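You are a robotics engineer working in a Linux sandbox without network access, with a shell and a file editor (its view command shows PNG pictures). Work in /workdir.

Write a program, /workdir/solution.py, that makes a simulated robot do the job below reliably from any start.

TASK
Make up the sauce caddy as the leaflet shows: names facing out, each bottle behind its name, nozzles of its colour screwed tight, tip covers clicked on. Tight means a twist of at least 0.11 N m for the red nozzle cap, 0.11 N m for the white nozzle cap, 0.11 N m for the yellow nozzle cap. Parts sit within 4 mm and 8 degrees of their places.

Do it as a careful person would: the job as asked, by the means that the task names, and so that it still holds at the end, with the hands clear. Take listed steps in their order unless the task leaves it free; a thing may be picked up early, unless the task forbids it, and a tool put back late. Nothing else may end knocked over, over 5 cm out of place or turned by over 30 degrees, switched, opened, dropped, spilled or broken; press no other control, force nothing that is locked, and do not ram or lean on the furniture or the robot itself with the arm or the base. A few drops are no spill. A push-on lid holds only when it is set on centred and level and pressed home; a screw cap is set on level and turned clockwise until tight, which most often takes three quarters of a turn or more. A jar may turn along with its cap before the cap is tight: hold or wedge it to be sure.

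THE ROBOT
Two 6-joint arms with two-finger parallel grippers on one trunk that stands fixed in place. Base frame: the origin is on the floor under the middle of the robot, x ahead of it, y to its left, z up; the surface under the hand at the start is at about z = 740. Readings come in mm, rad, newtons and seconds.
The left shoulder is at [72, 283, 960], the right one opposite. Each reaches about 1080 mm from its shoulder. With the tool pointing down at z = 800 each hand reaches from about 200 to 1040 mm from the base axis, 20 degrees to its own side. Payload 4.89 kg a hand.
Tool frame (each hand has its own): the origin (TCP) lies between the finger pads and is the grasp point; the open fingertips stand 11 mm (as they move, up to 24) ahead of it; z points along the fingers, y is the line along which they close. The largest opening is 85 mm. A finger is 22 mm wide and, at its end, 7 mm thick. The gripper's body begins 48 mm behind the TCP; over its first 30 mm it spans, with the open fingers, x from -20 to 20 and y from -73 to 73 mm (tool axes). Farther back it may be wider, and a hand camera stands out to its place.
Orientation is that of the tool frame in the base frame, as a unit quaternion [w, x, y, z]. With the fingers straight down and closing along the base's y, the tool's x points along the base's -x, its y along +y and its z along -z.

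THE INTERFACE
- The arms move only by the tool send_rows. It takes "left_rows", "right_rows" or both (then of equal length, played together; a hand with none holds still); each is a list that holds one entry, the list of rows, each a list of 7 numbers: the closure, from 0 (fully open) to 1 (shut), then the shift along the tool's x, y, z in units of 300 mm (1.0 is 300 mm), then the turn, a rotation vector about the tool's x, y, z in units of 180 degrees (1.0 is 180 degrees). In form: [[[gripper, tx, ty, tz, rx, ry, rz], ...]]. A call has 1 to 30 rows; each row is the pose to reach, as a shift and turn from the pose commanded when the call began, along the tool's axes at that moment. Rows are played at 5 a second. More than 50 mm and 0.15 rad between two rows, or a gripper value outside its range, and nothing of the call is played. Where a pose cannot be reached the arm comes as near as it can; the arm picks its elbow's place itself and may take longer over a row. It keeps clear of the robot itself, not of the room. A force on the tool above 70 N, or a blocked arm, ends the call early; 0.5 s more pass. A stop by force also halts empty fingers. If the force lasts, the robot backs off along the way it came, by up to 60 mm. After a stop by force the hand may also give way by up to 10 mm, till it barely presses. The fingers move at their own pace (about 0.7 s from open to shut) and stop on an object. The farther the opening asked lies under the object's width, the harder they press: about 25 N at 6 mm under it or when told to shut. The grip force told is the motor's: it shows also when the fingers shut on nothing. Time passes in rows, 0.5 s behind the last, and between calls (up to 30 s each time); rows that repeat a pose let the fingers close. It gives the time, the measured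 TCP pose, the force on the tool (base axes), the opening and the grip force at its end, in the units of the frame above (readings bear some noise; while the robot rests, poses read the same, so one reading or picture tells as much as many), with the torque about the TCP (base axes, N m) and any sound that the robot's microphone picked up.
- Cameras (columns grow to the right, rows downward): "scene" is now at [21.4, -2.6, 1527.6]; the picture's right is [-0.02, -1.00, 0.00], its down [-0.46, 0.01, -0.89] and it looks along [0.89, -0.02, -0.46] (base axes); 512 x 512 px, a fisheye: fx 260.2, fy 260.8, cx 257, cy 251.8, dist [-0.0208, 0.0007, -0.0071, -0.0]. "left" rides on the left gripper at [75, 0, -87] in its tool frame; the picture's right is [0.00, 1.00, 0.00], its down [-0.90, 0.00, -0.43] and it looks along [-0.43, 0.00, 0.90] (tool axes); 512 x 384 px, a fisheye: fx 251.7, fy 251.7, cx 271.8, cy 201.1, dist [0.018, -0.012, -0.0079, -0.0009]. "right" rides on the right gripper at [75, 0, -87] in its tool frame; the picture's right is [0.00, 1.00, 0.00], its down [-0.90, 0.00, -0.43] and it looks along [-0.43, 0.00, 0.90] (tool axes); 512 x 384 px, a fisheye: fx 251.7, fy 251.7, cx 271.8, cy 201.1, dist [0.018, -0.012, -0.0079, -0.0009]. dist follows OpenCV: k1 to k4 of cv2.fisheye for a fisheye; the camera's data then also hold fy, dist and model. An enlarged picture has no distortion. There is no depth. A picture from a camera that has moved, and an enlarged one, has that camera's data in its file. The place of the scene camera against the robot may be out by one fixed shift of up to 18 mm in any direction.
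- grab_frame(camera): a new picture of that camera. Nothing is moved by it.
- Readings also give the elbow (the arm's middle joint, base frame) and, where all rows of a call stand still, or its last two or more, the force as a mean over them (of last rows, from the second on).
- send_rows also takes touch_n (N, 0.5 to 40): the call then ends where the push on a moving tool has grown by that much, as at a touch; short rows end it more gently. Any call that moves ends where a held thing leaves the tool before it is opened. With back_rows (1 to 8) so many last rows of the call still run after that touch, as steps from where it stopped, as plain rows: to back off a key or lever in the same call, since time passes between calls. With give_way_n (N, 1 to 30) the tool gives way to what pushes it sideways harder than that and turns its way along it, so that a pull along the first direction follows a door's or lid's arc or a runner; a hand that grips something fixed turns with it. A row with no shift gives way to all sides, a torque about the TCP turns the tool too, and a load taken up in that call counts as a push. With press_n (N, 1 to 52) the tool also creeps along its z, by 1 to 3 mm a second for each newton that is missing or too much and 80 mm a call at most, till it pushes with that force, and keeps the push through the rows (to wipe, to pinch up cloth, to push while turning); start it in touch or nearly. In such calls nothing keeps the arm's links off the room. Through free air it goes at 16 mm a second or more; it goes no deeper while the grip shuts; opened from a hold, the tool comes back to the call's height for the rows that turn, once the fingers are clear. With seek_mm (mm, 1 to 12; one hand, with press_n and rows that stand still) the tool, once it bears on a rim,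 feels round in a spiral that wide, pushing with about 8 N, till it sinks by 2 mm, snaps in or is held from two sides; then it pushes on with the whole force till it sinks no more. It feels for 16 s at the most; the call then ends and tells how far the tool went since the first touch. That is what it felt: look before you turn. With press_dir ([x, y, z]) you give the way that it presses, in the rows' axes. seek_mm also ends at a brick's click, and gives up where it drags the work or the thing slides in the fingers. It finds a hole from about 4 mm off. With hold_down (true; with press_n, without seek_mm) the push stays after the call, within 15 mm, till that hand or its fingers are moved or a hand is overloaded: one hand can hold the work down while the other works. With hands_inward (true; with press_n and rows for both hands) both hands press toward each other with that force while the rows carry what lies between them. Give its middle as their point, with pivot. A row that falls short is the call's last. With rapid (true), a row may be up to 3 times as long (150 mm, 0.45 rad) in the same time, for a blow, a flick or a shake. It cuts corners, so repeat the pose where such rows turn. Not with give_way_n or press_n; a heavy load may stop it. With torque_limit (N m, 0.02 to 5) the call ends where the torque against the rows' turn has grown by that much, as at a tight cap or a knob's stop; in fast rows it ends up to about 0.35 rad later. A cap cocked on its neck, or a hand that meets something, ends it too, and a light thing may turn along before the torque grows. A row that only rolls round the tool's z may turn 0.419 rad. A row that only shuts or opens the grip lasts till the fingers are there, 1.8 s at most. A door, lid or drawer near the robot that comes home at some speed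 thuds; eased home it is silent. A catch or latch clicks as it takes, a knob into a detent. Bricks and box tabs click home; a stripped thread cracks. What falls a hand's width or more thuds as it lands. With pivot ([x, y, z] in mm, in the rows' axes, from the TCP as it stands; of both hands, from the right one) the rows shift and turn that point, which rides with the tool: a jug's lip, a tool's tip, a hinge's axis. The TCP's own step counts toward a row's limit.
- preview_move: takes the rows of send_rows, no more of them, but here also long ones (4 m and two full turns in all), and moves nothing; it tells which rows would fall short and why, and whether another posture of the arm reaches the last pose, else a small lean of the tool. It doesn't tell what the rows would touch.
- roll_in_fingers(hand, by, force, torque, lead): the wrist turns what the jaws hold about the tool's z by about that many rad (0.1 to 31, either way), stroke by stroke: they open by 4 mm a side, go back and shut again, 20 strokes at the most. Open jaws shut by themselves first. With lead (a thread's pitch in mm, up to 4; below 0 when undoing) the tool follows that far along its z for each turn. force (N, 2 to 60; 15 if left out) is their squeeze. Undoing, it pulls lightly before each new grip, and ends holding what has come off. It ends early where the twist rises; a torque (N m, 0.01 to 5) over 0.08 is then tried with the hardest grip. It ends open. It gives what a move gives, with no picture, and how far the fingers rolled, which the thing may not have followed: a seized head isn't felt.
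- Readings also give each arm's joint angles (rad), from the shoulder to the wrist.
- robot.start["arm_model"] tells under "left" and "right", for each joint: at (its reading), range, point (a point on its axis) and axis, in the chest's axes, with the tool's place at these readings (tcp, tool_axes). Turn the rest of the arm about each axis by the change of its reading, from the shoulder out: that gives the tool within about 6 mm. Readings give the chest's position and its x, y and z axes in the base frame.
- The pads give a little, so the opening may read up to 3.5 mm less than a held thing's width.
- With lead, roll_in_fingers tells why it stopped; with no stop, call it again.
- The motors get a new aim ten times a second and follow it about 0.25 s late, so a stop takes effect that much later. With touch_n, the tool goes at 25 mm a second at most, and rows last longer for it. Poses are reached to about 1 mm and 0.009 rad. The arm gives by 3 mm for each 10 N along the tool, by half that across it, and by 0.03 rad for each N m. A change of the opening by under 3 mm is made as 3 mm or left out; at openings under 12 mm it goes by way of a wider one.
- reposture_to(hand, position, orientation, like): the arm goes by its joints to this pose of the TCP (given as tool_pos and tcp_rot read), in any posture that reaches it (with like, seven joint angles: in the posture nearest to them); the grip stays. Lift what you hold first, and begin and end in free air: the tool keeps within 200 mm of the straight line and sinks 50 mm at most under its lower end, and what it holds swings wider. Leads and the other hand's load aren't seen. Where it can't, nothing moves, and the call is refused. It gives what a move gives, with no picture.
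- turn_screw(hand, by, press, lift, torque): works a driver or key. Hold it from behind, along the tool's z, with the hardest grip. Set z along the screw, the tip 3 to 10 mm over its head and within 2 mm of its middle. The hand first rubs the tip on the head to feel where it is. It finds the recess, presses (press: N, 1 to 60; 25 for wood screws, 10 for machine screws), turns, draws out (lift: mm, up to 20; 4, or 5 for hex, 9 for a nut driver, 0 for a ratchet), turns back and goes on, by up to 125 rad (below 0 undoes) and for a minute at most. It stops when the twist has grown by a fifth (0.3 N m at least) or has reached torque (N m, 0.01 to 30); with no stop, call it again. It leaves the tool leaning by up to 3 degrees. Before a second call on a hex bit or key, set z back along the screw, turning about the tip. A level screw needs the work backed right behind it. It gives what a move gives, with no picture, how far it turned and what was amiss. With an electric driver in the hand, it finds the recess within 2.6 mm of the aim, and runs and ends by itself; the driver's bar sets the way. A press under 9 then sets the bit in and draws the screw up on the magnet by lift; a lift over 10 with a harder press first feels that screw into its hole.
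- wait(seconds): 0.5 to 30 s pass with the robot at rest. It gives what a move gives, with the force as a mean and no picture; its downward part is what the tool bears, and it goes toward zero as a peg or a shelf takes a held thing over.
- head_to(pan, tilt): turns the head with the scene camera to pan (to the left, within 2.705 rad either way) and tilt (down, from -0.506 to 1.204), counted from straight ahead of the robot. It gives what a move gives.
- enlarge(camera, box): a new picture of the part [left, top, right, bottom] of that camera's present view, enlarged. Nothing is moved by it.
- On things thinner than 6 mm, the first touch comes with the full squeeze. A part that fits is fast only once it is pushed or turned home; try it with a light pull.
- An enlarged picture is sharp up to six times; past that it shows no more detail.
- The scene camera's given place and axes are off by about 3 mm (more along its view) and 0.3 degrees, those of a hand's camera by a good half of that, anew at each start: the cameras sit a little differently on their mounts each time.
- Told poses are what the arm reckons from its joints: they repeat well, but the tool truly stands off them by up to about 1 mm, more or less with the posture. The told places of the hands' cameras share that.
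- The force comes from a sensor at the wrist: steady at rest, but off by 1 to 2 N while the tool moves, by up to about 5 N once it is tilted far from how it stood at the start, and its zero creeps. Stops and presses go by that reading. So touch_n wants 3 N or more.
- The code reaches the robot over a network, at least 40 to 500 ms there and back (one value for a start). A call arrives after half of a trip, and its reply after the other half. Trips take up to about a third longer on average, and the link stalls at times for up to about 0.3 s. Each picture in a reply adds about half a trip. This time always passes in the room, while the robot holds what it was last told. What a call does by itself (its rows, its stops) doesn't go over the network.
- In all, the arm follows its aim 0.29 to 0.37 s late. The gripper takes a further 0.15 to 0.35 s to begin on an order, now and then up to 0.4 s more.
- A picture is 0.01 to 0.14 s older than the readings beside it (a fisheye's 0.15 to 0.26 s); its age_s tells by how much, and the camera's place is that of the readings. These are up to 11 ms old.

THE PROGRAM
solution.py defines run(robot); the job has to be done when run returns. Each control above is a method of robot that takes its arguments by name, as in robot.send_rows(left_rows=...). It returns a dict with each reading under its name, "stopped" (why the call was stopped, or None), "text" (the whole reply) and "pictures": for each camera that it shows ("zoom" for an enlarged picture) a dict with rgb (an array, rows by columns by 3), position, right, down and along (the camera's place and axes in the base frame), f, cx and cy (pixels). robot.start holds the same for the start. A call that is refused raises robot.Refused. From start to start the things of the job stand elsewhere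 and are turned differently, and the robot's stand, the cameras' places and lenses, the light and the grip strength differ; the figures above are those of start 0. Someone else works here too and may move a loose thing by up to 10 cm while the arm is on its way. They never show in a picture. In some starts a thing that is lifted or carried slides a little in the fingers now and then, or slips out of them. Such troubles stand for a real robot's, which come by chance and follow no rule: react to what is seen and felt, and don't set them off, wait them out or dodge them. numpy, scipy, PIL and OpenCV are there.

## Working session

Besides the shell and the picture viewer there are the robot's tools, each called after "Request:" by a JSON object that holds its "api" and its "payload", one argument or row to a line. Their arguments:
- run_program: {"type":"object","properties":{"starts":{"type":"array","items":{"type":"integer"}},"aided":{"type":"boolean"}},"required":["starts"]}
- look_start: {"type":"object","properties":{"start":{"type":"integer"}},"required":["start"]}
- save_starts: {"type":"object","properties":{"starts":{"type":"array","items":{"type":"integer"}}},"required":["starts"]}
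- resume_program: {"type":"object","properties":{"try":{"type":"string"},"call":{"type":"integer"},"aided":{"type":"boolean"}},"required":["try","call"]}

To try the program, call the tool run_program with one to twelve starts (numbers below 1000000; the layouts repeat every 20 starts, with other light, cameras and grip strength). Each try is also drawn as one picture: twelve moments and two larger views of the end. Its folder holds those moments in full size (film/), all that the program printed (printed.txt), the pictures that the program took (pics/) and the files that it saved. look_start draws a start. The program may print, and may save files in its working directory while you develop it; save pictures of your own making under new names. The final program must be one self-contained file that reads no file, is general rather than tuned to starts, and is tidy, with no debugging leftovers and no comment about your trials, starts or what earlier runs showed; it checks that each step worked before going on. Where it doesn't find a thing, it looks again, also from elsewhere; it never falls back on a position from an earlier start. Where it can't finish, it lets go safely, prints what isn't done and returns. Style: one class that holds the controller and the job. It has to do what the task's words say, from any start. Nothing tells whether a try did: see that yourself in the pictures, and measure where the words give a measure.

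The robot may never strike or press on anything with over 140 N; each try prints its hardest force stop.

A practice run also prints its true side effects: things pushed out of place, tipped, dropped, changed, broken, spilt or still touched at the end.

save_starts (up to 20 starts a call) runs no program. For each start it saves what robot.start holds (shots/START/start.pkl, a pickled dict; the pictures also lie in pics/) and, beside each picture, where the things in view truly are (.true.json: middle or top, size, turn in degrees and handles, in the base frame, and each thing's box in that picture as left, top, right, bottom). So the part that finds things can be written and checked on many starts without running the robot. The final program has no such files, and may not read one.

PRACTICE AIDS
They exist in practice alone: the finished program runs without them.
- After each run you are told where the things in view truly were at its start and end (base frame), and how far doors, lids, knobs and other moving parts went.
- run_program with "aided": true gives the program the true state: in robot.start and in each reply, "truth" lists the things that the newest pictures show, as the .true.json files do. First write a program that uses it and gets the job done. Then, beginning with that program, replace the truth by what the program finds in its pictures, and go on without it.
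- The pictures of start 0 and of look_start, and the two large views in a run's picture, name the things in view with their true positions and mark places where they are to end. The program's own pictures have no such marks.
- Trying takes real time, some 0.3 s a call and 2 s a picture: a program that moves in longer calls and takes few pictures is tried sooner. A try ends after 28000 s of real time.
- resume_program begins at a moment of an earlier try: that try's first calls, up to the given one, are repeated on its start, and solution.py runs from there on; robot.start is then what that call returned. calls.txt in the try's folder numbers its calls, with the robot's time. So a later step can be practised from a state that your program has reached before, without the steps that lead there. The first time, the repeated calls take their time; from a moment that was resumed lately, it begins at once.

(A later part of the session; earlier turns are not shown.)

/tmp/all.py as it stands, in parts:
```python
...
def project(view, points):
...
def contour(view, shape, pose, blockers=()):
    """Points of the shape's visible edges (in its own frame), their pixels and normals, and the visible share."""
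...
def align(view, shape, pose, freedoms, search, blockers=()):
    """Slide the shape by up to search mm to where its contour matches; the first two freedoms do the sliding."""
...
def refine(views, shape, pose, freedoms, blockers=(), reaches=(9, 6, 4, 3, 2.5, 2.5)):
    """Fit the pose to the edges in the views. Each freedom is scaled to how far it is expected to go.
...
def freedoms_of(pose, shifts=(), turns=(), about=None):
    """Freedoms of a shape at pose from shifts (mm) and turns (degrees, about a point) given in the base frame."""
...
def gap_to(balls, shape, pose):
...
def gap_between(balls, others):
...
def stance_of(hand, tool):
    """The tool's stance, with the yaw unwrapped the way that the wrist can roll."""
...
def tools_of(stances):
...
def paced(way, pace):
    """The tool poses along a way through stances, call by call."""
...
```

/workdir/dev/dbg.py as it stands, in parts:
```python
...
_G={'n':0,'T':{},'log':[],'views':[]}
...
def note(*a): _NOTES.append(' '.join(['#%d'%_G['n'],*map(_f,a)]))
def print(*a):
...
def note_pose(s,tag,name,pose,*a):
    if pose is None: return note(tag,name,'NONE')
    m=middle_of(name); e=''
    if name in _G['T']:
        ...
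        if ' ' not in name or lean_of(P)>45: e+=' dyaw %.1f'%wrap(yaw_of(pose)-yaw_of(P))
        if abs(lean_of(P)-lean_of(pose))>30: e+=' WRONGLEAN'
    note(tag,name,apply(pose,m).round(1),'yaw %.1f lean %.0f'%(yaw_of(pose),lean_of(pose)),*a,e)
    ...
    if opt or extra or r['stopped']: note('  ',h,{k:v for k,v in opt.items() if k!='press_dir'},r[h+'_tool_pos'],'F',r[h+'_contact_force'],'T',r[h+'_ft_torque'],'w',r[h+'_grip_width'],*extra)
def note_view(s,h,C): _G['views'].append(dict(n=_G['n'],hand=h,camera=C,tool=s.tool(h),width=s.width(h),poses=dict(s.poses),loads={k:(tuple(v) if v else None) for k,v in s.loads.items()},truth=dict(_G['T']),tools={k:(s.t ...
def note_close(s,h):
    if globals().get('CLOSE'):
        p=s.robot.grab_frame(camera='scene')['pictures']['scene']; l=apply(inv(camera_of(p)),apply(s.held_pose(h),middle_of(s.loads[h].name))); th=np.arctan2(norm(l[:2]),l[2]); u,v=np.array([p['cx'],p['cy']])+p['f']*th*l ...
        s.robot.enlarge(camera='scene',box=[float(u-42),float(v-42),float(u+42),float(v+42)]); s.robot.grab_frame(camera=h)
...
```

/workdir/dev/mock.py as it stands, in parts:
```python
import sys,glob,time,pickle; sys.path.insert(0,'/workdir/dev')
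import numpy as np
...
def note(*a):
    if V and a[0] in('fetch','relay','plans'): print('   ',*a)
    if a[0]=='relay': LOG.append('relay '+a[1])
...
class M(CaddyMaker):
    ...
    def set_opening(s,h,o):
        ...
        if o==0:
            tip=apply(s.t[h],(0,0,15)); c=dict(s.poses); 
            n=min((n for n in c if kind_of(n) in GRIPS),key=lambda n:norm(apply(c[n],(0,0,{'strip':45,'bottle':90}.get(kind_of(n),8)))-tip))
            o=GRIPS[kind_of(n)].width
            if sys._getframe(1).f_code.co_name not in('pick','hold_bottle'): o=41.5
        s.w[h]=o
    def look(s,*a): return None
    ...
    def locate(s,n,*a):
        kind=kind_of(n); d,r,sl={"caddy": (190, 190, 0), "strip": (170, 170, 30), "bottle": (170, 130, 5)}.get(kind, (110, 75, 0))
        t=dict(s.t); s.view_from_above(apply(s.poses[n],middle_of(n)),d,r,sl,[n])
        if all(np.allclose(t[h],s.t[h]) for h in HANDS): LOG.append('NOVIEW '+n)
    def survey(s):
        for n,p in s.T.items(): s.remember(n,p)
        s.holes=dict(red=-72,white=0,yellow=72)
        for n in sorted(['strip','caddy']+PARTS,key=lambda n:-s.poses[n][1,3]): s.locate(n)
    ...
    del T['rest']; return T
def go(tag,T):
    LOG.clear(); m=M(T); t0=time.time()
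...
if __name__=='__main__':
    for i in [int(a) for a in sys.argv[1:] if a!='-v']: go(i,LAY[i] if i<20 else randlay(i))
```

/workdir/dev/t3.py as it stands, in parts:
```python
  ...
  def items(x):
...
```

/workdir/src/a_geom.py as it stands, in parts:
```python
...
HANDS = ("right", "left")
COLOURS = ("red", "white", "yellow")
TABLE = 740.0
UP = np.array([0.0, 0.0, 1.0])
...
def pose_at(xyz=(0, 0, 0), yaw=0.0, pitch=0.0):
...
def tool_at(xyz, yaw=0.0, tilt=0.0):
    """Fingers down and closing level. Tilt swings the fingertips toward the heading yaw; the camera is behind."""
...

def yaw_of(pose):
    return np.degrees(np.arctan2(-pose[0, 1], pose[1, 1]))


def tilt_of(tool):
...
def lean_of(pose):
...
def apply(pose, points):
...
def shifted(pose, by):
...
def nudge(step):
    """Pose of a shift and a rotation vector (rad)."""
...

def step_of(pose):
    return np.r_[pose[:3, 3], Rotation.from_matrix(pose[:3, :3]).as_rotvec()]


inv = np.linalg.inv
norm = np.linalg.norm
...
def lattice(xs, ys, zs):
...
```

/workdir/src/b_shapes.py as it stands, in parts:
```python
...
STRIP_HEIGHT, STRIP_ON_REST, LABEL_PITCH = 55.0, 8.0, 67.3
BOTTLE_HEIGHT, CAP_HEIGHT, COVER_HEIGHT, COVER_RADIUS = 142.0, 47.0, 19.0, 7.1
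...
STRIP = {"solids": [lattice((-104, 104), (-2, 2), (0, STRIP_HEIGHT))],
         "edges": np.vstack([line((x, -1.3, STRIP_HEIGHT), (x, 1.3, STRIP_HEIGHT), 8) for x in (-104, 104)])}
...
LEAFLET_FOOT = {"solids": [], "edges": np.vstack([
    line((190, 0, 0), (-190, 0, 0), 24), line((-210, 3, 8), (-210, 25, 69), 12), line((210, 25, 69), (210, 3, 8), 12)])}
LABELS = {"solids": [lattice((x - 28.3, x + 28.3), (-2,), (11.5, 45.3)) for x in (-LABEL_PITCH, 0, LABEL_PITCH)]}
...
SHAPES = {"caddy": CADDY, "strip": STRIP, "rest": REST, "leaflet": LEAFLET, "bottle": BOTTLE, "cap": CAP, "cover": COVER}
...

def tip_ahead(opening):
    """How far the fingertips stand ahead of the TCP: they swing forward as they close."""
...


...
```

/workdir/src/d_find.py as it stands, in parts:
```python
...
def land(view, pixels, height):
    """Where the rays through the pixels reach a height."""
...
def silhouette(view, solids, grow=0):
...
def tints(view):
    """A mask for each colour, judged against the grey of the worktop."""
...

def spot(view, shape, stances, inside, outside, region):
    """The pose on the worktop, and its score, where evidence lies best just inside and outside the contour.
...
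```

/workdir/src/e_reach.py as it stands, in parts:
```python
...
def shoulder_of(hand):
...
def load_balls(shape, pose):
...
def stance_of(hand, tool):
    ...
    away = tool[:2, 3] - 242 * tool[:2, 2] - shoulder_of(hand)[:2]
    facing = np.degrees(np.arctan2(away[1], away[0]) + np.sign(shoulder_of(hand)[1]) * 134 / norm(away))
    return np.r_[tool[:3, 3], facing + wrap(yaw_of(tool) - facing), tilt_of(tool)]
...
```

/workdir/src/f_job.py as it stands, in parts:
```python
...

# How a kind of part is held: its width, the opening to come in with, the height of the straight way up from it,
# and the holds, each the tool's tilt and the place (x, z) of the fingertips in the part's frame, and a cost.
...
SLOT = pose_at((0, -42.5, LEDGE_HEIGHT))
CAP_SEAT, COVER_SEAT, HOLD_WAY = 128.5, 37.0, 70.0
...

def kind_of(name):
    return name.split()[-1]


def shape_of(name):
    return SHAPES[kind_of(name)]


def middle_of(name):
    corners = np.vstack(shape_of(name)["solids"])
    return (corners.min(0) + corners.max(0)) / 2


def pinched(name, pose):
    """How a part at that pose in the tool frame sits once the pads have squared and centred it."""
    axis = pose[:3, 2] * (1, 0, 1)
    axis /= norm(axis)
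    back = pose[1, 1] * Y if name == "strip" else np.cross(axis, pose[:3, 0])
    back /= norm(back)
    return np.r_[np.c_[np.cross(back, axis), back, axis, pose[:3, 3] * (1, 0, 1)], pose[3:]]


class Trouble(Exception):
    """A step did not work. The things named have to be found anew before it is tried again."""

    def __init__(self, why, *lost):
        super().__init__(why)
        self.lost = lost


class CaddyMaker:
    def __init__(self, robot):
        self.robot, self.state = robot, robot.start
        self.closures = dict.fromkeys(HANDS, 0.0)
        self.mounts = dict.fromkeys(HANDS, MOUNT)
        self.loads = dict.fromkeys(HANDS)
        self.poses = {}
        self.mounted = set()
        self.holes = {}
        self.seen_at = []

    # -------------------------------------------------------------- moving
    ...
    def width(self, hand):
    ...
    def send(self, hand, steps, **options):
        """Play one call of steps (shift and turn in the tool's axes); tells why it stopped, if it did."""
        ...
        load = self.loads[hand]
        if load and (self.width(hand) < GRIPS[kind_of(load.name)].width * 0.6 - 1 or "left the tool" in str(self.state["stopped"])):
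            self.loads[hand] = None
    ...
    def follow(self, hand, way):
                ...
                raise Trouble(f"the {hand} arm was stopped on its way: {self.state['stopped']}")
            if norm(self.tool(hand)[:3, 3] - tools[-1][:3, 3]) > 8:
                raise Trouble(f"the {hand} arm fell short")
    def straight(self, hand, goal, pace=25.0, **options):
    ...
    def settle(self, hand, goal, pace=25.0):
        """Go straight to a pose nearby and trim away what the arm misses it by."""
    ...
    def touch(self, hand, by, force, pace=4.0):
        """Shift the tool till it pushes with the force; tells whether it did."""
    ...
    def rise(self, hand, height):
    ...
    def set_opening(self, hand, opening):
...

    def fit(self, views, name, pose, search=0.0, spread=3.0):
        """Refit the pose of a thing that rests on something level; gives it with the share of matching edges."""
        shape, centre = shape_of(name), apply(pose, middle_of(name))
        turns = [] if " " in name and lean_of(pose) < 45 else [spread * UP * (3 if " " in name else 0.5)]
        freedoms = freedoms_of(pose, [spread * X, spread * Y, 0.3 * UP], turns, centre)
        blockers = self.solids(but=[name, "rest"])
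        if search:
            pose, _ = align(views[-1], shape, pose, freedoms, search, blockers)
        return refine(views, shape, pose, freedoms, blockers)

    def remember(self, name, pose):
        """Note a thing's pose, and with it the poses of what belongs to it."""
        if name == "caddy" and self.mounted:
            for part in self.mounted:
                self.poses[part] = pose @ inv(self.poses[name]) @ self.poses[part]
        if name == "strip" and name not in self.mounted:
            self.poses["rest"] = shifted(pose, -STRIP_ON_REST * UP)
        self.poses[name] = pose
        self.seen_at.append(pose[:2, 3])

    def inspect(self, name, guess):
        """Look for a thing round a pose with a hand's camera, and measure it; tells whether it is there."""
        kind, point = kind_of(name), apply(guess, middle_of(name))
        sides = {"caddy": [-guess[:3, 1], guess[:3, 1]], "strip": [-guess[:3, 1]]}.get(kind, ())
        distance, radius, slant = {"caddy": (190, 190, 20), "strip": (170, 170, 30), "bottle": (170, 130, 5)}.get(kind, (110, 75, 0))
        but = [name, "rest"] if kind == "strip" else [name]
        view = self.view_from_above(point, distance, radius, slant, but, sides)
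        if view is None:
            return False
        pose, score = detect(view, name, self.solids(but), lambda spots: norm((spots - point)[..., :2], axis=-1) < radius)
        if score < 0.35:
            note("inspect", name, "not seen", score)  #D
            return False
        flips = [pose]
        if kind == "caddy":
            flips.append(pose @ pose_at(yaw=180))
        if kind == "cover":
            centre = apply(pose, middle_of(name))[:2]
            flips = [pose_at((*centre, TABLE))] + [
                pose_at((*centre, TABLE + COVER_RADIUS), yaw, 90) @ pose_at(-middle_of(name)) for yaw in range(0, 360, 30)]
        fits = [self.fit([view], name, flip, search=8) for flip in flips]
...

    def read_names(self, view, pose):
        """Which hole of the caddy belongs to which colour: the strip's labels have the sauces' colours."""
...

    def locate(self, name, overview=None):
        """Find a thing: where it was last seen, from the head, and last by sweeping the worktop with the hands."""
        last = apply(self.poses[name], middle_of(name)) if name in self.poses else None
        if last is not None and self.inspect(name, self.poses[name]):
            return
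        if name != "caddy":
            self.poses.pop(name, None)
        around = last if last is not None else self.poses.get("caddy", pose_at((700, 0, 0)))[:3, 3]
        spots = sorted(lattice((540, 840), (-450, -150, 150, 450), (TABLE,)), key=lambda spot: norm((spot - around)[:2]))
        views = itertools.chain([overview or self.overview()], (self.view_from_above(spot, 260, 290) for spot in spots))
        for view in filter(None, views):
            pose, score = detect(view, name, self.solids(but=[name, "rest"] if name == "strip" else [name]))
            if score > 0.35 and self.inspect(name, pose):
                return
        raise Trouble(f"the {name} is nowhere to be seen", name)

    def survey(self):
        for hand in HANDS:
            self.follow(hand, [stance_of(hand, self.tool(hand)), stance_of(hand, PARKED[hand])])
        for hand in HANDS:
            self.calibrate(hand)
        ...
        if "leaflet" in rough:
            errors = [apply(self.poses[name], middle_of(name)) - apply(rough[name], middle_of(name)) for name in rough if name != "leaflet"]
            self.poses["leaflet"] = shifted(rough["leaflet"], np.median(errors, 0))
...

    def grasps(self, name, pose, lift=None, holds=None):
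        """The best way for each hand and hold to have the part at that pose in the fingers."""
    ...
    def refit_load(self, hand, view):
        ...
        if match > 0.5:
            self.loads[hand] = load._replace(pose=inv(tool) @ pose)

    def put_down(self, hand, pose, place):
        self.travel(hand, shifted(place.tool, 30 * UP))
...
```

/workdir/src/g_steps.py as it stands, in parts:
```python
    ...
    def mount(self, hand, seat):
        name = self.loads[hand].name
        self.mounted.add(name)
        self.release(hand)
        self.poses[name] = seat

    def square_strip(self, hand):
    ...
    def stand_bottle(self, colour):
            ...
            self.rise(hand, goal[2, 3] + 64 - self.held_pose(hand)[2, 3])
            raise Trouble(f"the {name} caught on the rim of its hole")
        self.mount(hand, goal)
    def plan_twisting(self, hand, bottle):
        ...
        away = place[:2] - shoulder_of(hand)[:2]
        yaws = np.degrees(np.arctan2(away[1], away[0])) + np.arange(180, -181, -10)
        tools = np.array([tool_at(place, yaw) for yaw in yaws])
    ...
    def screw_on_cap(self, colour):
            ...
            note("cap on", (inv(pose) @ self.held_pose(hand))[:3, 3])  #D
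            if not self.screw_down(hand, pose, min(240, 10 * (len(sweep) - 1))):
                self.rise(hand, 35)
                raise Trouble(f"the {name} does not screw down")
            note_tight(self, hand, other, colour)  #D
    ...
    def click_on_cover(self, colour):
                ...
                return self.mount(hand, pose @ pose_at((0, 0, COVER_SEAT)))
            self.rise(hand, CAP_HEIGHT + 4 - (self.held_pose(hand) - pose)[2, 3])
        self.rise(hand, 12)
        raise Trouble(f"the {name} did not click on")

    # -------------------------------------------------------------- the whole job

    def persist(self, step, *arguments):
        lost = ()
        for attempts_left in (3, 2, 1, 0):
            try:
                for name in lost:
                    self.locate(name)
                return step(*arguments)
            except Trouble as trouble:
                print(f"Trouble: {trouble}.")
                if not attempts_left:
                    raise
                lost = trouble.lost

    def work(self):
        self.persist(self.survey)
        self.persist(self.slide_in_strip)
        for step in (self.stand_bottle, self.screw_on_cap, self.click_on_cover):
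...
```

```bash
cd /workdir; cp -r src /tmp/src_015; python - <<'E'
def sub(path, old, new, count=1):
    s=open(path).read(); assert old in s, (path, old[:60]); assert count!=1 or s.count(old)==1,(old[:60],s.count(old)); open(path,'w').write(s.replace(old,new))
def between(path, a, b, new):
    s=open(path).read(); i=s.index(a); j=s.index(b,i) if b else len(s); open(path,'w').write(s[:i]+new+s[j:])
open('/workdir/dev/ed.py','w').write('''def sub(path, old, new):
    path='/workdir/src/'+path if '/' not in path else path
    s=open(path).read(); assert s.count(old)==1,(path,old[:70],s.count(old)); open(path,'w').write(s.replace(old,new))
def between(path, a, b, new):
    path='/workdir/src/'+path if '/' not in path else path
    s=open(path).read(); assert s.count(a)==1,(a,s.count(a)); i=s.index(a); j=s.index(b,i) if b else len(s); open(path,'w').write(s[:i]+new+s[j:])
''')
E
cat > /tmp/e.py <<'E'
import sys; sys.path.insert(0,'/workdir/dev')
from ed import *
sub('a_geom.py','''def step_of(pose):''','''def swung(pose, axis, onto):
    """The pose turned about its origin the shortest way that brings one of its axes onto a direction."""
    turned = pose.copy()
    turned[:3, :3] = Rotation.align_vectors([onto], [pose[:3, axis]])[0].as_matrix() @ pose[:3, :3]
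    return turned


def step_of(pose):''')
sub('b_shapes.py','''def tip_ahead(opening):''','''def kind_of(name):
    return name.split()[-1]


def shape_of(name):
    return SHAPES[kind_of(name)]


def middle_of(shape):
    corners = np.vstack(shape["solids"] or [shape["edges"][:, :3]])
    return (corners.min(0) + corners.max(0)) / 2


def centre_of(name, pose):
    return apply(pose, middle_of(shape_of(name)))


def bottom_of(name, pose):
    return apply(pose, np.vstack(shape_of(name)["solids"]))[:, 2].min()


def grounded(name, pose, height=0.0):
    return shifted(pose, (height - bottom_of(name, pose)) * UP)


def fallen(name, yaws):
    """The poses at the origin in which a part may lie on its side, or the strip on a face."""
    if name == "strip":
        leans = [nudge(np.radians((0, 0, 0, roll, 0, 0))) for roll in (90, 70, 110)]
    else:
        leans = [pose_at(pitch=pitch) for pitch in ((90, 120) if kind_of(name) == "cap" else (90,))]
    return [grounded(name, pose_at(yaw=yaw) @ lean) for lean in leans for yaw in yaws]


def is_flat(name, pose):
    return name == "strip" and lean_of(pose) > 45


def tip_ahead(opening):''')
between('d_find.py','def spot(view',None,'''def placed(view, pixel, shape, stance):
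    """The pose on the worktop that has the shape's middle at the pixel; the stance is that pose at the origin."""
    middle = apply(stance, middle_of(shape))
    return shifted(stance, land(view, pixel, TABLE + middle[2]) - middle)


def spot(view, shape, stances, inside, outside, region, slack=1.6):
    """The pose on the worktop, and its score, where evidence lies best just inside and outside the contour.

    Region tells where to try the stances, and slack how far off the contour may be.
    """
    reach, middle = int(view["f"] / 16), middle_of(shape)
    pad = 2 * reach
    inner, outer = np.pad(inside, pad), np.pad(outside, pad)

    def attempt(stance, pixel):
        pose = placed(view, pixel, shape, stance)
        _, pixels, normals, seen = contour(view, shape, pose)
        if seen < 0.4:
            return 0.0, stance, pixel
        margin = 0.6 + slack * view["f"] / norm(apply(pose, middle) - view["camera"][:3, 3])
        depths = np.resize([margin, 2.5 * margin], (len(pixels), 1))
        score = sum(image[v - reach:v + reach + 1, u - reach:u + reach + 1]
                    for image, side in ((inner, -depths), (outer, margin))
                    for u, v in np.round(pixels + np.clip(side, -reach, reach) * normals + pad).astype(int))
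        row, column = np.unravel_index(cv2.GaussianBlur(score, (0, 0), 1).argmax(), score.shape)
        return score[row, column] / len(pixels), stance, pixel + (column - reach, row - reach)

    pixels = np.argwhere(inside > 0.4)[:, ::-1]
    pixels = pixels[region(land(view, pixels, TABLE + apply(stances[0], middle)[2]))]
    cells, counts = np.unique(pixels // int(1.5 * reach), axis=0, return_counts=True)
    tried = [attempt(stance, pixel) for cell in cells[counts > 8]
             for pixel in [pixels[(pixels // int(1.5 * reach) == cell).all(1)].mean(0)] for stance in stances]
    tried = [attempt(stance, pixel) for _, stance, pixel in sorted(tried, key=lambda each: -each[0])[:8]]
    found = [(placed(view, pixel, shape, stance), score) for score, stance, pixel in tried]
    return max((each for each in found if region(apply(each[0], middle))), key=lambda each: each[1], default=(None, 0.0))


def detect(view, name, hidden=(), region=on_worktop, dropped=False):
    """Pose and score of the named thing in the view. Pixels of the hidden solids are no evidence."""
    colour, _, kind = name.rpartition(" ")
    masks, free = tints(view), ~silhouette(view, hidden, 3)
    own = sum(masks[tint] for tint in {"caddy": ["wood"], "leaflet": ["white"], "strip": COLOURS}.get(kind, [colour]))
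    inside, outside, slack = own - 0.5 * masks["grey"], -1.5 * own, 1.6
    shape, stances = {"solids": SHAPES[kind]["solids"]}, [np.eye(4)]
    if kind == "leaflet":
        shape, stances = LEAFLET_FOOT, [pose_at(yaw=yaw) for yaw in range(-126, -53, 4)]
    elif kind == "caddy":
        stances = [pose_at(yaw=yaw) for yaw in range(0, 360, 4)]
    elif kind == "strip" and dropped:
        stances = fallen(name, range(0, 180, 4))[:45]
        inside, outside, slack = inside + masks["dark"], -1.2 * masks["dark"], 4.0
    elif kind == "strip":
        shape, stances = LABELS, [pose_at((0, 0, STRIP_ON_REST), yaw) for yaw in range(-150, -29, 5)]
        inside, outside = 0.5 * (own - masks["dark"] - masks["grey"]), 1.2 * masks["dark"] - 0.6
    elif kind == "cover" or dropped:
        stances += fallen(name, range(0, 360, 40) if kind == "cap" else range(0, 180, 12 if kind == "bottle" else 20))
    return spot(view, shape, stances, np.float32(inside * free), np.float32(outside * free), region, slack)
''')

between('f_job.py','# How a kind of part is held','MOUNT = ','''# How a part is held: its width, the opening to come in with, the height of the straight way up from it, the holds
# that serve to mount it, and further ones for setting it upright. A hold is the tool's tilt and the place (x, z)
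# of the fingertips in the part's frame, and a cost.
Grip = namedtuple("Grip", "width opening lift holds righting")
GRIPS = {
    "strip": Grip(4, 28, 45, [(0, -8, 42, 0), (15, -18, 45, 2), (-15, 0, 45, 2), (30, -18, 47, 4), (-30, 0, 47, 4)], []),
    "flat strip": Grip(55, 70, 40, [], [(tilt, x, 0.3 + abs(tilt) / 9, abs(tilt) / 8)
                                        for tilt in (0, 12, -12, 24) for x in (-85, -62, 62, 85)]),
    "bottle": Grip(50, 78, 70, [(0, 0, 85, 0), (10, 3, 85, 0.7), (20, 6, 86, 1.2), (30, 9, 87, 2)],
                   [(48, 12, 78, 1), (60, 12, 72, 0.5), (72, 12, 72, 1), (-54, -12, 76, 1.5)]),
    "cap": Grip(41.5, 64, 55, [(0, 0, 2.5, 0), (12, 0, 4.5, 1), (24, 2, 6.5, 2)],
                [(50, 6, 5, 1), (65, 8, 6, 0.5), (80, 9, 7, 0.5), (-65, -8, 6, 1), (-80, -9, 7, 1)]),
    "cover": Grip(14, 34, 35, [(0, 0, 2.5, 0), (15, 0, 5, 1), (30, 1, 7.5, 2), (45, -2, 1.7, 0.3), (60, 0.3, 3.3, 0),
                               (75, 2.9, 8.8, 0.2), (90, 5.8, 9.5, 0.5), (-75, -2.9, 8.8, 1), (-90, -5.8, 9.5, 1)], [])}
Grasp = namedtuple("Grasp", "cost hand hold tool")
Load = namedtuple("Load", "name grip hold pose width")

''')
between('f_job.py','def kind_of(name):','class Trouble','''def grip_of(name, pose):
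    return GRIPS["flat strip" if is_flat(name, pose) else kind_of(name)]


def frame_of(name, pose):
    """The frame in which holds are given: the part's own, or for a flat strip a level one under its middle."""
    if not is_flat(name, pose):
        return pose
    along, across = pose[:3, 0], np.cross(UP, pose[:3, 0])
    frame = pose_at(centre_of(name, pose), np.degrees(np.arctan2(-across[0], across[1])), -np.degrees(np.arcsin(along[2])))
    return frame @ pose_at(bottom_of(name, inv(frame) @ pose) * UP)


def pinched(name, pose):
    """How a part at that pose in the tool frame sits once the pads have squared and centred it."""
    if name == "strip" and abs(pose[1, 1]) > 0.7:
        squared = swung(pose, 1, pose[1, 1] * Y)
    else:
        axis = 0 if name == "strip" else 2
        squared = swung(pose, axis, pose[:3, axis] * (1, 0, 1))
    return shifted(squared, centre_of(name, pose) * (1, 0, 1) - centre_of(name, squared))


''')
sub('f_job.py','''        self.seen_at = []
''','''        self.dropped = set()
        self.seen_at = []
''')
between('f_job.py','''        if load and (self.width(hand) < GRIPS''','''            if norm(self.tool(hand)[:3, 3] - tools[-1]''','''        if load and (abs(self.width(hand) - load.width) > 1.5 or "left the tool" in str(self.state["stopped"])):
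            self.loads[hand] = load._replace(width=self.width(hand))
            raise Trouble(f"the {load.name} slipped", load.name)
        return self.state["stopped"]

    def follow(self, hand, way):
        """Go through the stances in free air: gently with a load, and with an upright bottle ready to stop at a touch."""
        load = self.loads[hand]
        guard = {"touch_n": 4} if load and kind_of(load.name) == "bottle" and np.ptp(np.array(way)[:, 4]) < 35 else {}
        for tools in paced(way, 22 if load else 40):
            back = inv(self.tool(hand))
            if self.send(hand, [step_of(back @ tool) for tool in tools], **guard):
                raise Trouble(f"the {hand} arm was stopped on its way", *[load.name] if load else [])
''')
between('f_job.py','    def fit(self, views','    def read_names','''    def fit(self, views, name, pose, search=0.0, spread=3.0):
        """Refit the pose of a thing that is at rest; gives it with the share of matching edges."""
        shape, shifts = shape_of(name), [spread * X, spread * Y, 0.3 * UP]
        turns = [] if " " in name and lean_of(pose) < 45 else [spread * UP * (3 if " " in name else 0.5)]
        if is_flat(name, pose):
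            shifts[2], turns = spread * UP, turns + [2 * spread * pose[:3, 0], 0.7 * spread * pose[:3, 2]]
        freedoms = freedoms_of(pose, shifts, turns, centre_of(name, pose))
        blockers = self.solids(but=[name] if is_flat(name, pose) else [name, "rest"])
        fits = [refine(views, shape, pose, freedoms, blockers, reaches=(4, 3, 2.5, 2.5)),
                refine(views, shape, align(views[-1], shape, pose, freedoms, search, blockers)[0], freedoms, blockers)]
        return max(fits, key=lambda fit: fit[1])

    def remember(self, name, pose):
        """Note a thing's pose, and with it the poses of what belongs to it."""
        if name == "caddy":
            for part in self.mounted:
                self.poses[part] = pose @ inv(self.poses[name]) @ self.poses[part]
        if name == "strip" and name not in self.mounted | self.dropped:
            self.poses["rest"] = shifted(pose, -STRIP_ON_REST * UP)
        self.poses[name] = pose
        self.seen_at.append(pose[:2, 3])

    def hidden_from(self, name):
        return [name, "rest"] if name == "strip" and name not in self.dropped else [name]

    def inspect(self, name, guess):
        """Look for a thing round a pose with a hand's camera, and measure it; tells whether it is there."""
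        kind, point, but, dropped = kind_of(name), centre_of(name, guess), self.hidden_from(name), name in self.dropped
        sides = {"caddy": [-guess[:3, 1], guess[:3, 1]], "strip": [-guess[:3, 1]]}.get(kind, ())
        distance, radius, slant = {"caddy": (190, 190, 20), "strip": (170, 170, 30), "bottle": (170, 130, 5)}.get(kind, (110, 75, 0))
        if dropped and kind == "strip":
            sides, distance, slant = (), 200, -12
        view = self.view_from_above(point, distance, radius, slant, but, sides)
        if view is None:
            return False
        pose, score = detect(view, name, self.solids(but), lambda spots: norm((spots - point)[..., :2], axis=-1) < radius, dropped)
        if score < 0.35:
            note("inspect", name, "not seen", score)  #D
            return False
        options = [pose, pose @ pose_at(yaw=180)] if kind == "caddy" else [pose]
        if kind == "cover" or dropped:
            yaw = np.degrees(np.arctan2(pose[1, 0], pose[0, 0])) if kind == "strip" else yaw_of(pose)
            stances = fallen(name, [yaw]) if kind == "strip" else [np.eye(4)] + fallen(name, yaw + np.arange(0, 360, 30))
            options = [placed(view, project(view, centre_of(name, pose)), shape_of(name), stance) for stance in stances]
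        fits = [self.fit([view], name, option, search=8) for option in options]
        pose, match = max(fits, key=lambda fit: fit[1])
        note_pose(self, "inspect", name, pose, score, np.sort([f[1] for f in fits])[::-1][:4])  #D
        if match < 0.5:
            return False
        if kind == "strip" and dropped:
            pose = self.face_of(view, pose)
        elif kind == "strip":
            self.read_names(view, pose)
        self.remember(name, pose)
        return True

    def face_of(self, view, pose):
        """The true pose of a flat strip that was fitted face down: it still runs the way it did, and its labels may show."""
        middle = pose_at(middle_of(STRIP))
        if pose[:3, 0] @ self.strip_ran < 0:
            pose = pose @ middle @ pose_at(pitch=180) @ inv(middle)
        labels = silhouette(view, [apply(pose, label) for label in LABELS["solids"]])
        if np.mean((tints(view)["red"] | tints(view)["yellow"])[labels]) > 0.15:
            pose = pose @ middle @ pose_at(yaw=180, pitch=180) @ inv(middle)
        return pose

''')
between('f_job.py','    def locate(self','    def survey','''    def locate(self, name, overview=None):
        """Find a thing: where it was last seen, from the head, and last by sweeping the worktop with the hands."""
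        if self.holder_of(name):
            self.lay_aside(self.holder_of(name))
        last = self.poses.get(name)
        if last is not None and self.inspect(name, last):
            return
        if name != "caddy":
            self.poses.pop(name, None)
        around = (last if last is not None else self.poses.get("caddy", pose_at((700, 0, 0))))[:3, 3]
        spots = sorted(lattice((540, 840), (-450, -150, 150, 450), (TABLE,)), key=lambda spot: norm((spot - around)[:2]))
        views = itertools.chain([overview or self.overview()], (self.view_from_above(spot, 260, 290) for spot in spots))
        for view in filter(None, views):
            pose, score = detect(view, name, self.solids(self.hidden_from(name)), dropped=name in self.dropped)
            note_pose(self, "search", name, pose, score)  #D
            if score > 0.35 and self.inspect(name, pose):
                return
        raise Trouble(f"the {name} is nowhere to be seen", name)

''')
sub('f_job.py','''apply(self.poses[name], middle_of(name)) - apply(rough[name], middle_of(name)) for''','''centre_of(name, self.poses[name]) - centre_of(name, rough[name]) for''')
between('f_job.py','    def grasps(self',None,'''    def grasps(self, name, pose, lift=None, righting=False):
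        """The best way for each hand and hold to have the part at that pose in the fingers."""
        grip, frame, best = grip_of(name, pose), frame_of(name, pose), {}
        turns = [turn for turn in range(0, 360, 180 if name == "strip" else 10) if abs((frame @ pose_at(yaw=turn))[2, 1]) < 0.07]
        for k, (tilt, x, z, extra) in enumerate(grip.holds + grip.righting * righting):
            hold = tool_at((x, 0, z), 0, tilt) @ pose_at((0, 0, -tip_ahead(grip.width)))
            tools = np.array([frame @ pose_at(yaw=turn) @ hold for turn in turns])
            for hand in HANDS:
                costs = self.costs(hand, tools, grip.opening, (lift or grip.lift) * UP, but=[name]) + extra
                for cost, turn, tool in zip(costs, turns, tools):
                    key = hand, (k, turn if name == "strip" else 0)
                    if cost < best.get(key, [np.inf])[0]:
                        best[key] = Grasp(cost, *key, tool)
        return list(best.values())

    @staticmethod
    def pair(picks, places):
        """The cheapest grasp among the picks that one of the places goes with, and what both cost."""
        pairs = [(pick.cost + place.cost, pick) for pick in picks for place in places if pick[1:3] == place[1:3]]
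        return min(pairs, key=lambda pair: pair[0], default=(np.inf, None))

    def free_spots(self, name, near):
        """Free spots amid the things, spread out, those near the given point first."""
        amid = cv2.convexHull(np.float32(self.seen_at))
        spots = np.array([spot for spot in lattice(range(450, 900, 25), range(-425, 426, 25), (TABLE,))
                          if cv2.pointPolygonTest(amid, tuple(spot[:2]), True) > -15])
        probes = np.c_[spots + 10 * UP, np.full(len(spots), 45)][:, None]
        gaps = np.min([gap_to(probes, shape_of(other), pose) for other, pose in self.poses.items() if other != name], 0)
        chosen = []
        for k in np.argsort(norm((spots - near)[:, :2], axis=1) / 6 + norm(spots[:, :2] - (620, 0), axis=1) / 18 - gaps):
            if gaps[k] > 0 and all(norm(spots[k] - spot) > 70 for spot in chosen):
                chosen.append(spots[k])
        return chosen[:24]

    def halts(self, name, near):
        """Poses in which the part may be let go at free spots, each with the pose in which it then comes to rest."""
        stances = [(np.eye(4), np.eye(4))]
        if kind_of(name) == "cover":
            stances += [(stance, stance) for stance in fallen(name, (90, -90))]
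        elif kind_of(name) == "cap":
            stances += [(grounded(name, pose_at(yaw=yaw, pitch=38)), np.eye(4)) for yaw in (0, 90, 180, 270)]
        elif name == "strip":
            stances = [(stance, stance) for stance in [pose_at(yaw=90)] + fallen(name, (90,))[:1]]
        return [(shifted(stance, spot), shifted(rest, spot)) for spot in self.free_spots(name, near) for stance, rest in stances]

    def pick(self, name, grasp):
        hand, pose = grasp.hand, self.poses[name]
        grip, hold, shape = grip_of(name, pose), inv(frame_of(name, pose)) @ grasp.tool, shape_of(name)
        self.set_opening(hand, 85)
        self.travel(hand, shifted(grasp.tool, grip.lift * UP))
        view = self.look(hand, centre_of(name, pose), 18 + norm(middle_of(shape) - np.vstack(shape["solids"]), axis=1).max())
        pose, match = self.fit([view], name, pose, search=6, spread=1.5)
        note_pose(self, "pick", name, pose, match)  #D
        if match < 0.55:
            raise Trouble(f"the {name} is not where it was", name)
        self.remember(name, pose)
        tool = frame_of(name, pose) @ hold
        self.set_opening(hand, grip.opening)
        self.settle(hand, shifted(tool, 12 * UP), 15.0)
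        self.touch(hand, -12 * UP, 6)
        if self.tool(hand)[2, 3] < tool[2, 3] + 2.5:
            self.set_opening(hand, 0)
        if abs(self.width(hand) - grip.width) > min(3.5, grip.width / 2):
            self.set_opening(hand, grip.opening)
            self.rise(hand, grip.lift)
            raise Trouble(f"the fingers missed the {name}", name)
        self.hold(hand, name, grip, grasp.hold, self.poses.pop(name))
        self.rise(hand, 42 if grip is GRIPS["strip"] else 26)

    def hold(self, hand, name, grip, hold, pose):
        self.loads[hand] = Load(name, grip, hold, pinched(name, inv(self.tool(hand)) @ pose), self.width(hand))

    def release(self, hand):
        """Let go of the load where it is, and go up from it."""
        load, self.loads[hand] = self.loads[hand], None
        self.set_opening(hand, load.grip.opening)
        self.rise(hand, load.grip.lift)

    def held_pose(self, hand):
        return self.tool(hand) @ self.loads[hand].pose

    def holder_of(self, name):
        return next((hand for hand, load in self.loads.items() if load and load.name == name), None)

    def tool_for(self, hand, goal):
        """The tool pose that brings the load to the goal; a round part may end up turned about its axis."""
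        if self.loads[hand].name != "strip":
            goal = shifted(swung(self.held_pose(hand), 2, goal[:3, 2]), (goal - self.held_pose(hand))[:3, 3])
        return goal @ inv(self.loads[hand].pose)

    def refit_load(self, hand, view):
        """Measure how the load sits in the fingers now: it may have slid down and swung about the pads."""
        load, tool, pose = self.loads[hand], self.tool(hand), self.held_pose(hand)
        shape, closing = shape_of(load.name), tool[:3, 1]
        ahead = np.cross(closing, UP)
        shifts, turns, slides = [3 * UP, 0.4 * closing, 0.4 * ahead], [1.5 * closing, 0.2 * ahead], (0, -1, -2, -3, -4, 1)
        if load.name == "strip":
            shifts, turns, slides = [2 * ahead, 0.3 * closing], [0.2 * UP], (0, -1.5, 1.5, -3, 3)
        freedoms = freedoms_of(pose, shifts, turns, apply(tool, (0, 0, tip_ahead(self.width(hand)) - 8)))
        blockers = self.solids(but=[load.name, *self.poses])
        fits = [refine([view], shape, pose @ nudge(slid * freedoms[0]), freedoms, blockers) for slid in slides]
        pose, match = max(fits, key=lambda fit: fit[1] + 0.05 * (fit is fits[0]))
        note("in hand", load.name, "moved", (pose - self.held_pose(hand))[:3, 3], lean_of(pose), np.array([f[1] for f in fits]))  #D
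        if match < 0.45:
            raise Trouble(f"the {load.name} is not in the fingers as it should be", load.name)
        self.loads[hand] = load._replace(pose=inv(tool) @ pose)

    def put_down(self, hand):
        """Feel for the worktop with the load, if it is still in the fingers, and let go."""
        name = self.loads[hand].name
        if self.width(hand) > 1.5:
            self.touch(hand, (TABLE - 6 - bottom_of(name, self.held_pose(hand))) * UP, 3.5)
        self.poses[name] = grounded(name, self.held_pose(hand), TABLE)
        self.dropped.add(name)
        if name == "strip":
            self.strip_ran = self.poses[name][:3, 0]
        self.release(hand)

    def lay_aside(self, hand):
        """Put down a load that may hang lower than it did: straight down if there is room, else at a free spot."""
        load, tool, held = self.loads[hand], self.tool(hand), self.held_pose(hand)
        down = np.array([shifted(tool, share * (TABLE - bottom_of(load.name, held)) * UP) for share in np.linspace(0, 1, 9)])
        _, gaps, heights = self.room(hand, down, load.grip.opening, load)
        if self.width(hand) > 1.5 and (gaps.min() < 6 or heights.min() < -16):
            self.rise(hand, load.grip.lift - 15)
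            self.loads[hand] = load._replace(pose=inv(self.tool(hand)) @ held, width=self.width(hand))
            places = (place for pose, _ in self.halts(load.name, held[:3, 3]) if grip_of(load.name, pose) is load.grip
                      for place in self.grasps(load.name, pose, righting=True) if place[1:3] == (hand, load.hold))
            for place in itertools.islice(places, 1):
                self.travel(hand, shifted(place.tool, (load.grip.lift + 10) * UP))
            self.loads[hand] = self.loads[hand]._replace(pose=load.pose)
        self.put_down(hand)

    def relay(self, name, picks, places, limit):
        """Move the part to a spot, or set it upright, if picking it up from there is easier; tells whether it did."""
        best = limit, None, None
        for pose, rest in self.halts(name, self.poses[name][:3, 3]):
            stops = self.grasps(name, pose, righting=True)
            first, pick = self.pair(picks, stops)
            cost = first + 1 + self.pair(self.grasps(name, rest), places)[0] if first < best[0] else np.inf
            if cost < best[0]:
                best = cost, pick, self.pair(stops, [pick])[1]
            if best[0] < min(limit, 6):
                break
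        _, pick, stop = best
        if pick:
            note("relay", name, best[0], stop.tool[:3, 3], pick.hand, pick.hold, stance_of(pick.hand, pick.tool))  #D
            self.pick(name, pick)
            self.travel(pick.hand, shifted(stop.tool, 26 * UP))
            self.put_down(pick.hand)
            self.locate(name)
        return bool(pick)

    def hand_over_strip(self, places):
        """Pinch the flat strip across its width, hold it up on end, and take it by its faces with the other hand."""
        pose, seat, best = self.poses["strip"], self.poses["caddy"] @ SLOT, (np.inf, None, None, None)
        for pick in self.grasps("strip", pose, righting=True):
            load = Load("strip", GRIPS["flat strip"], pick.hold, inv(pick.tool) @ pose, 55)
            tilt = tilt_of(pick.tool) - tilt_of(frame_of("strip", pose) @ tool_at((0, 0, 0), pick.hold[1])) + 90
            givers = tools_of(np.array([(*spot, yaw, tilt) for spot in lattice((600, 700, 800), (-120, 0, 120), (990, 1060))
                                        for yaw in range(-90, 91, 15)], float))
            strain, gaps, heights = self.room(pick.hand, givers, 55, load, but=["strip"])
            for place in (place for place in places if place.hand != pick.hand):
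                takers = givers @ load.pose @ inv(seat) @ place.tool
                reach, balls = self.balls(place.hand, takers, 40)
                costs = np.where((gaps > 25) & (heights > 40), pick.cost + place.cost + strain + reach, np.inf)
                k = costs.argmin()
                if costs[k] < best[0] and gap_between(balls[k:k + 1], self.balls(pick.hand, givers[k:k + 1], 70)[1][0])[0] > 8:
                    best = costs[k], pick, givers[k], place
        _, pick, meeting, place = best
        if pick is None:
            raise Trouble("no hand can take up the strip as it lies", "strip")
        giver, taker = pick.hand, place.hand
        note("hand over", best[0], giver, pick.hold, stance_of(giver, pick.tool), stance_of(giver, meeting), place.hold)  #D
        self.pick("strip", pick)
        self.travel(giver, meeting)
        tool = self.held_pose(giver) @ inv(seat) @ place.tool
        self.set_opening(taker, 40)
        self.travel(taker, tool @ pose_at((0, 0, -50)), alone=False)
        note_close(self, giver)  #D
        self.settle(taker, tool @ pose_at((0, 0, -25)), 10.0)
        met = self.touch(taker, 25 * tool[:3, 2], 4)
        pose, load, self.loads[giver] = self.held_pose(giver), self.loads[giver], None
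        if not met:
            self.set_opening(taker, 0)
        if abs(self.width(taker) - GRIPS["strip"].width) < 2:
            self.hold(taker, "strip", GRIPS["strip"], place.hold, pose)
            self.set_opening(giver, 75)
            self.straight(giver, self.tool(giver) @ pose_at((0, 0, -50)))
        else:
            self.loads[giver] = load
            self.set_opening(taker, 40)
            self.straight(taker, tool @ pose_at((0, 0, -50)))
            raise Trouble("the other hand missed the strip", "strip")

    def fetch(self, name, places):
        """Have the part in the fingers in a way that one of the places goes with, regrasping it if need be."""
        for _ in range(5):
            hand = self.holder_of(name)
            suits = [place for place in places if hand and place[1:3] == (hand, self.loads[hand].hold)]
            if suits:
                return min(suits, key=lambda place: place.cost)
            if hand:
                self.locate(name)
            if is_flat(name, self.poses[name]):
                self.hand_over_strip(places)
                continue
            picks = self.grasps(name, self.poses[name], righting=True)
            cost, pick = self.pair(picks, places)
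            note("fetch", name, cost, pick and (pick.hand, pick.hold, stance_of(pick.hand, pick.tool)))  #D
            if cost > 5 and name != "strip" and self.relay(name, picks, places, cost):
                continue
            if pick is None:
                raise Trouble(f"no hand can take the {name} to its place", name)
            self.pick(name, pick)
        raise Trouble(f"the {name} could not be taken in a way that suits its place")
''')
sub('f_job.py','''        self.dropped = set()
''','''        self.dropped = set()
        self.strip_ran = Y
''')
sub('g_steps.py','''        self.mounted.add(name)
        self.release(hand)
        self.poses[name] = seat
''','''        self.mounted.add(name)
        self.poses[name] = seat
        self.release(hand)
''')
sub('g_steps.py','''caught on the rim of its hole")''','''caught on the rim of its hole", name)''')
sub('g_steps.py','''does not screw down")''','''does not screw down", name)''')
sub('g_steps.py','''            if not self.screw_down(hand, pose,''','''            self.square_up(hand, pose, sweep[0])
            if not self.screw_down(hand, pose,''')
sub('g_steps.py','''        self.loads[hand] = load
        return idle
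''','''        self.loads[hand] = load._replace(width=self.width(hand))
        return idle

    def square_up(self, hand, bottle, upright):
        """Let the cap settle on the neck and take it anew, square and centred on the bottle's axis."""
        load, self.loads[hand] = self.loads[hand], None
        cap = pose_at((*bottle[:2, 3], (self.tool(hand) @ load.pose)[2, 3]))
        self.set_opening(hand, 54)
        self.settle(hand, tool_at(apply(cap, (0, 0, 2.5 + tip_ahead(load.grip.width))), yaw_of(upright)), 10.0)
        self.set_opening(hand, 0)
        self.hold(hand, load.name, load.grip, load.hold, cap)
''')
sub('g_steps.py','''            self.rise(hand, CAP_HEIGHT + 4 - (self.held_pose(hand) - pose)[2, 3])
        self.rise(hand, 12)
        raise Trouble(f"the {name} did not click on")''','''            self.rise(hand, CAP_HEIGHT + 4 - (self.held_pose(hand) - pose)[2, 3])
            if height < COVER_SEAT + 6:
                break
        self.rise(hand, 12)
        raise Trouble(f"the {name} did not click on", name)''')
between('g_steps.py','    def persist','    def work','''    def persist(self, step, *arguments):
        """Do a step, and after a trouble find what was lost and do it again."""
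        lost = []
        for attempts_left in reversed(range(7)):
            try:
                while lost:
                    self.locate(lost[0])
                    lost.pop(0)
                return step(*arguments)
            except Trouble as trouble:
                print(f"Trouble: {trouble}.")
                if not attempts_left:
                    raise
                lost = list(dict.fromkeys([*trouble.lost, *lost]))

''')
sub('/workdir/dev/dbg.py',"m=middle_of(name); e=''","m=middle_of(shape_of(name)); e=''")
sub('/workdir/dev/dbg.py',"apply(s.held_pose(h),middle_of(s.loads[h].name))","centre_of(s.loads[h].name,s.held_pose(h))")
sub('/workdir/dev/dbg.py',"        if abs(lean_of(P)-lean_of(pose))>30: e+=' WRONGLEAN'","        t=_G['T'][name]\n        if t['tilt']>3: e='TRUE %s yaw %s tilt %s err %s'%(t['centre'],t['yaw'],t['tilt'],(apply(pose,m)-t['centre']).round(1))\n        if abs(t['tilt']-lean_of(pose))>20: e+=' WRONGLEAN'")
sub('/workdir/dev/dbg.py',"(tuple(v) if v else None)","((v.name,v.hold,v.pose) if v else None)")
E
python /tmp/e.py; grep -n "middle_of(name)\|lay_aside\|free_poses" src/*.py dev/mock.py | cut -c1-150; python - <<'E'
import pickle
L,V=pickle.load(open('/workdir/runs/015_start6/log.pkl','rb'))
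print([t for t in V[-1]['truth'].values() if 'strip' in t['name']])
E
```

```text
src/f_job.py:351:            self.lay_aside(self.holder_of(name))
src/f_job.py:505:    def lay_aside(self, hand):
[{'name': 'name strip', 'centre': [783.0, -90.0, 749.0], 'size': [208.0, 4.0, 55.0], 'yaw': -104.0, 'tilt': 106, 'foot_top_z': [740.0, 759.0]}]
```

```bash
cd /workdir; cat > /tmp/e.py <<'E'
import sys; sys.path.insert(0,'/workdir/dev')
from ed import *
between('f_job.py','    def face_of','    def read_names','''    def face_of(self, view, pose):
        """The true pose of a strip that was fitted as a plain board: it still runs the way it did, and its labels may show."""
        middle = pose_at(middle_of(STRIP))
        poses = [pose @ middle @ pose_at(yaw=yaw, pitch=pitch) @ inv(middle) for yaw in (0, 180) for pitch in (0, 180)]
        poses = [each for each in poses if each[:3, 0] @ self.strip_ran > 0]
        if abs(pose[2, 2]) > 0.7:
            return min(poses, key=lean_of)
        face_up, face_down = sorted(poses, key=lambda each: each[2, 1])
        labels = silhouette(view, [apply(face_up, label) for label in LABELS["solids"]])
        return face_up if np.mean((tints(view)["red"] | tints(view)["yellow"])[labels]) > 0.15 else face_down

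''')
sub('f_job.py','''            yaw = np.degrees(np.arctan2(pose[1, 0], pose[0, 0])) if kind == "strip" else yaw_of(pose)
            stances = fallen(name, [yaw]) if kind == "strip" else [np.eye(4)] + fallen(name, yaw + np.arange(0, 360, 30))
''','''            yaws = heading_of(pose[:3, 0]) + np.zeros(1) if kind == "strip" else yaw_of(pose) + np.arange(0, 360, 30)
            stances = [pose_at(yaw=yaws[0])] + fallen(name, yaws)
''')
sub('f_job.py','''    along, across = pose[:3, 0], np.cross(UP, pose[:3, 0])
    frame = pose_at(centre_of(name, pose), np.degrees(np.arctan2(-across[0], across[1])), -np.degrees(np.arcsin(along[2])))
''','''    frame = pose_at(centre_of(name, pose), heading_of(pose[:3, 0]), -np.degrees(np.arcsin(pose[2, 0])))
''')
sub('a_geom.py','''def yaw_of(pose):
    return np.degrees(np.arctan2(-pose[0, 1], pose[1, 1]))
''','''def heading_of(vector):
    return np.degrees(np.arctan2(vector[1], vector[0]))


def yaw_of(pose):
    return heading_of(np.cross(pose[:3, 1], UP))
''')
sub('b_shapes.py','''def fallen(name, yaws):
    """The poses at the origin in which a part may lie on its side, or the strip on a face."""
    if name == "strip":
        leans = [nudge(np.radians((0, 0, 0, roll, 0, 0))) for roll in (90, 70, 110)]
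''','''def fallen(name, yaws, rolls=(90,)):
    """The poses at the origin in which a part may lie on its side, or the strip on a face."""
    if name == "strip":
        leans = [nudge(np.radians((0, 0, 0, roll, 0, 0))) for roll in rolls]
''')
sub('f_job.py','''+ fallen(name, yaws)
''','''+ fallen(name, yaws, range(30, 151, 15))
''')
sub('f_job.py','fallen(name, (90,))[:1]]','fallen(name, (90,))]')
sub('d_find.py','fallen(name, range(0, 180, 4))[:45]','fallen(name, range(0, 180, 4), (90, 45, 135, 0))')
sub('g_steps.py','np.degrees(np.arctan2(away[1], away[0])) + np.arange','heading_of(away) + np.arange')
sub('e_reach.py','np.degrees(np.arctan2(away[1], away[0]) + np.sign(shoulder_of(hand)[1]) * 134 / norm(away))','heading_of(away) + np.degrees(np.sign(shoulder_of(hand)[1]) * 134 / norm(away))')
m='/workdir/dev/mock.py'
sub(m,"a[0] in('fetch','relay','plans')","a[0] in('fetch','relay','plans','hand over')")
sub(m,"""            tip=apply(s.t[h],(0,0,15)); c=dict(s.poses); 
            n=min((n for n in c if kind_of(n) in GRIPS),key=lambda n:norm(apply(c[n],(0,0,{'strip':45,'bottle':90}.get(kind_of(n),8)))-tip))
            o=GRIPS[kind_of(n)].width
            if sys._getframe(1).f_code.co_name not in('pick','hold_bottle'): o=41.5
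""","""            f=sys._getframe(1); o={'hold_bottle':50,'hand_over_strip':4}.get(f.f_code.co_name,41.5)
            if f.f_code.co_name=='pick': o=f.f_locals['grip'].width
""")
sub(m,"""        kind=kind_of(n); d,r,sl""","""        if s.holder_of(n): s.lay_aside(s.holder_of(n))
        P=s.poses[n]
        if kind_of(n)=='cap' and lean_of(P)<50: s.poses[n]=pose_at((*centre_of(n,P)[:2],TABLE))
        kind=kind_of(n); d,r,sl""")
sub(m,"apply(s.poses[n],middle_of(n)),d","centre_of(n,s.poses[n]),d")
sub(m,"""        s.holes=dict(""","""        for n,p in FALL.items(): s.dropped.add(n); s.poses[n]=p
        s.holes=dict(""")
sub(m,"def go(tag,T):","""FALL={}
def fall(i,T):
    g=np.random.default_rng(i+1000); FALL.clear(); T=dict(T); T['rest']=shifted(T['strip'],-8*UP)
    for n in ['strip',COLOURS[i%3]+' bottle',COLOURS[i%3]+' cap',COLOURS[(i+1)%3]+' cap']:
        for _ in range(200):
            u=g.uniform(0,1); c=u*T[n][:2,3]+(1-u)*T['caddy'][:2,3]+g.normal(0,50,2); st=fallen(n,[g.uniform(0,360)],(90,-90,75)); S=st[g.integers(len(st))]
            P=shifted(S,np.r_[c-centre_of(n,S)[:2],TABLE]); b=load_balls(shape_of(n),P)[None]
            if all(gap_to(b,shape_of(o),p)[0]>3 for o,p in T.items() if o!=n): FALL[n]=T[n]=P; break
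def go(tag,T):
    if '-f' in sys.argv: fall(tag,T)""")
sub(m,"if a!='-v'","if a[0]!='-'")
E
python /tmp/e.py; cat dev/mockall.sh; (python dev/mock.py 0 1 2 3 -f > /tmp/m1 2>&1 & python dev/mock.py 4 5 6 7 -f > /tmp/m2 2>&1; wait); cat /tmp/m1 /tmp/m2 | uniq | cut -c1-220
```

```text
#!/bin/bash
cd /workdir; export OMP_NUM_THREADS=1 OPENBLAS_NUM_THREADS=1
python dev/mock.py 0 1 2 3 4 5 6 7 8 9 > /tmp/m0.txt 2>&1 &  python dev/mock.py 10 11 12 13 14 15 16 17 18 19 > /tmp/m1.txt 2>&1; wait; cat /tmp/m0.txt /tmp/m1.txt | uniq
0 | ok | 273 | calls 502s cpu 17s | relay red cap | relay white cap
1 | ok | 293 | calls 534s cpu 13s | relay white bottle | relay white cap | relay yellow cap
Trouble: no hand can take the red cap to its place.
2 | FAIL caddy [626.92 -73.13] -80 | 88 | calls 155s cpu 36s | NOVIEW red cap | relay yellow bottle
3 | ok | 287 | calls 530s cpu 18s | relay red bottle | relay red cap | relay white cap
4 | ok | 278 | calls 541s cpu 14s | relay white bottle | relay white cap | relay yellow cap
Trouble: no hand can take the yellow cap to its place.
5 | FAIL caddy [811.99 -91.74] -87 | 185 | calls 360s cpu 35s | NOVIEW yellow cap | TIGHT -1 z26 strip | cost yellow bottle 8 | relay red cap | relay yellow bottle
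6 | ok | 292 | calls 535s cpu 16s | TIGHT -6 z26 strip | relay red bottle | relay red cap | relay white cap
Trouble: no hand can take up the strip as it lies.
7 | FAIL caddy [657.96 102.39] -97 | 19 | calls 39s cpu 1s | NOVIEW strip
```

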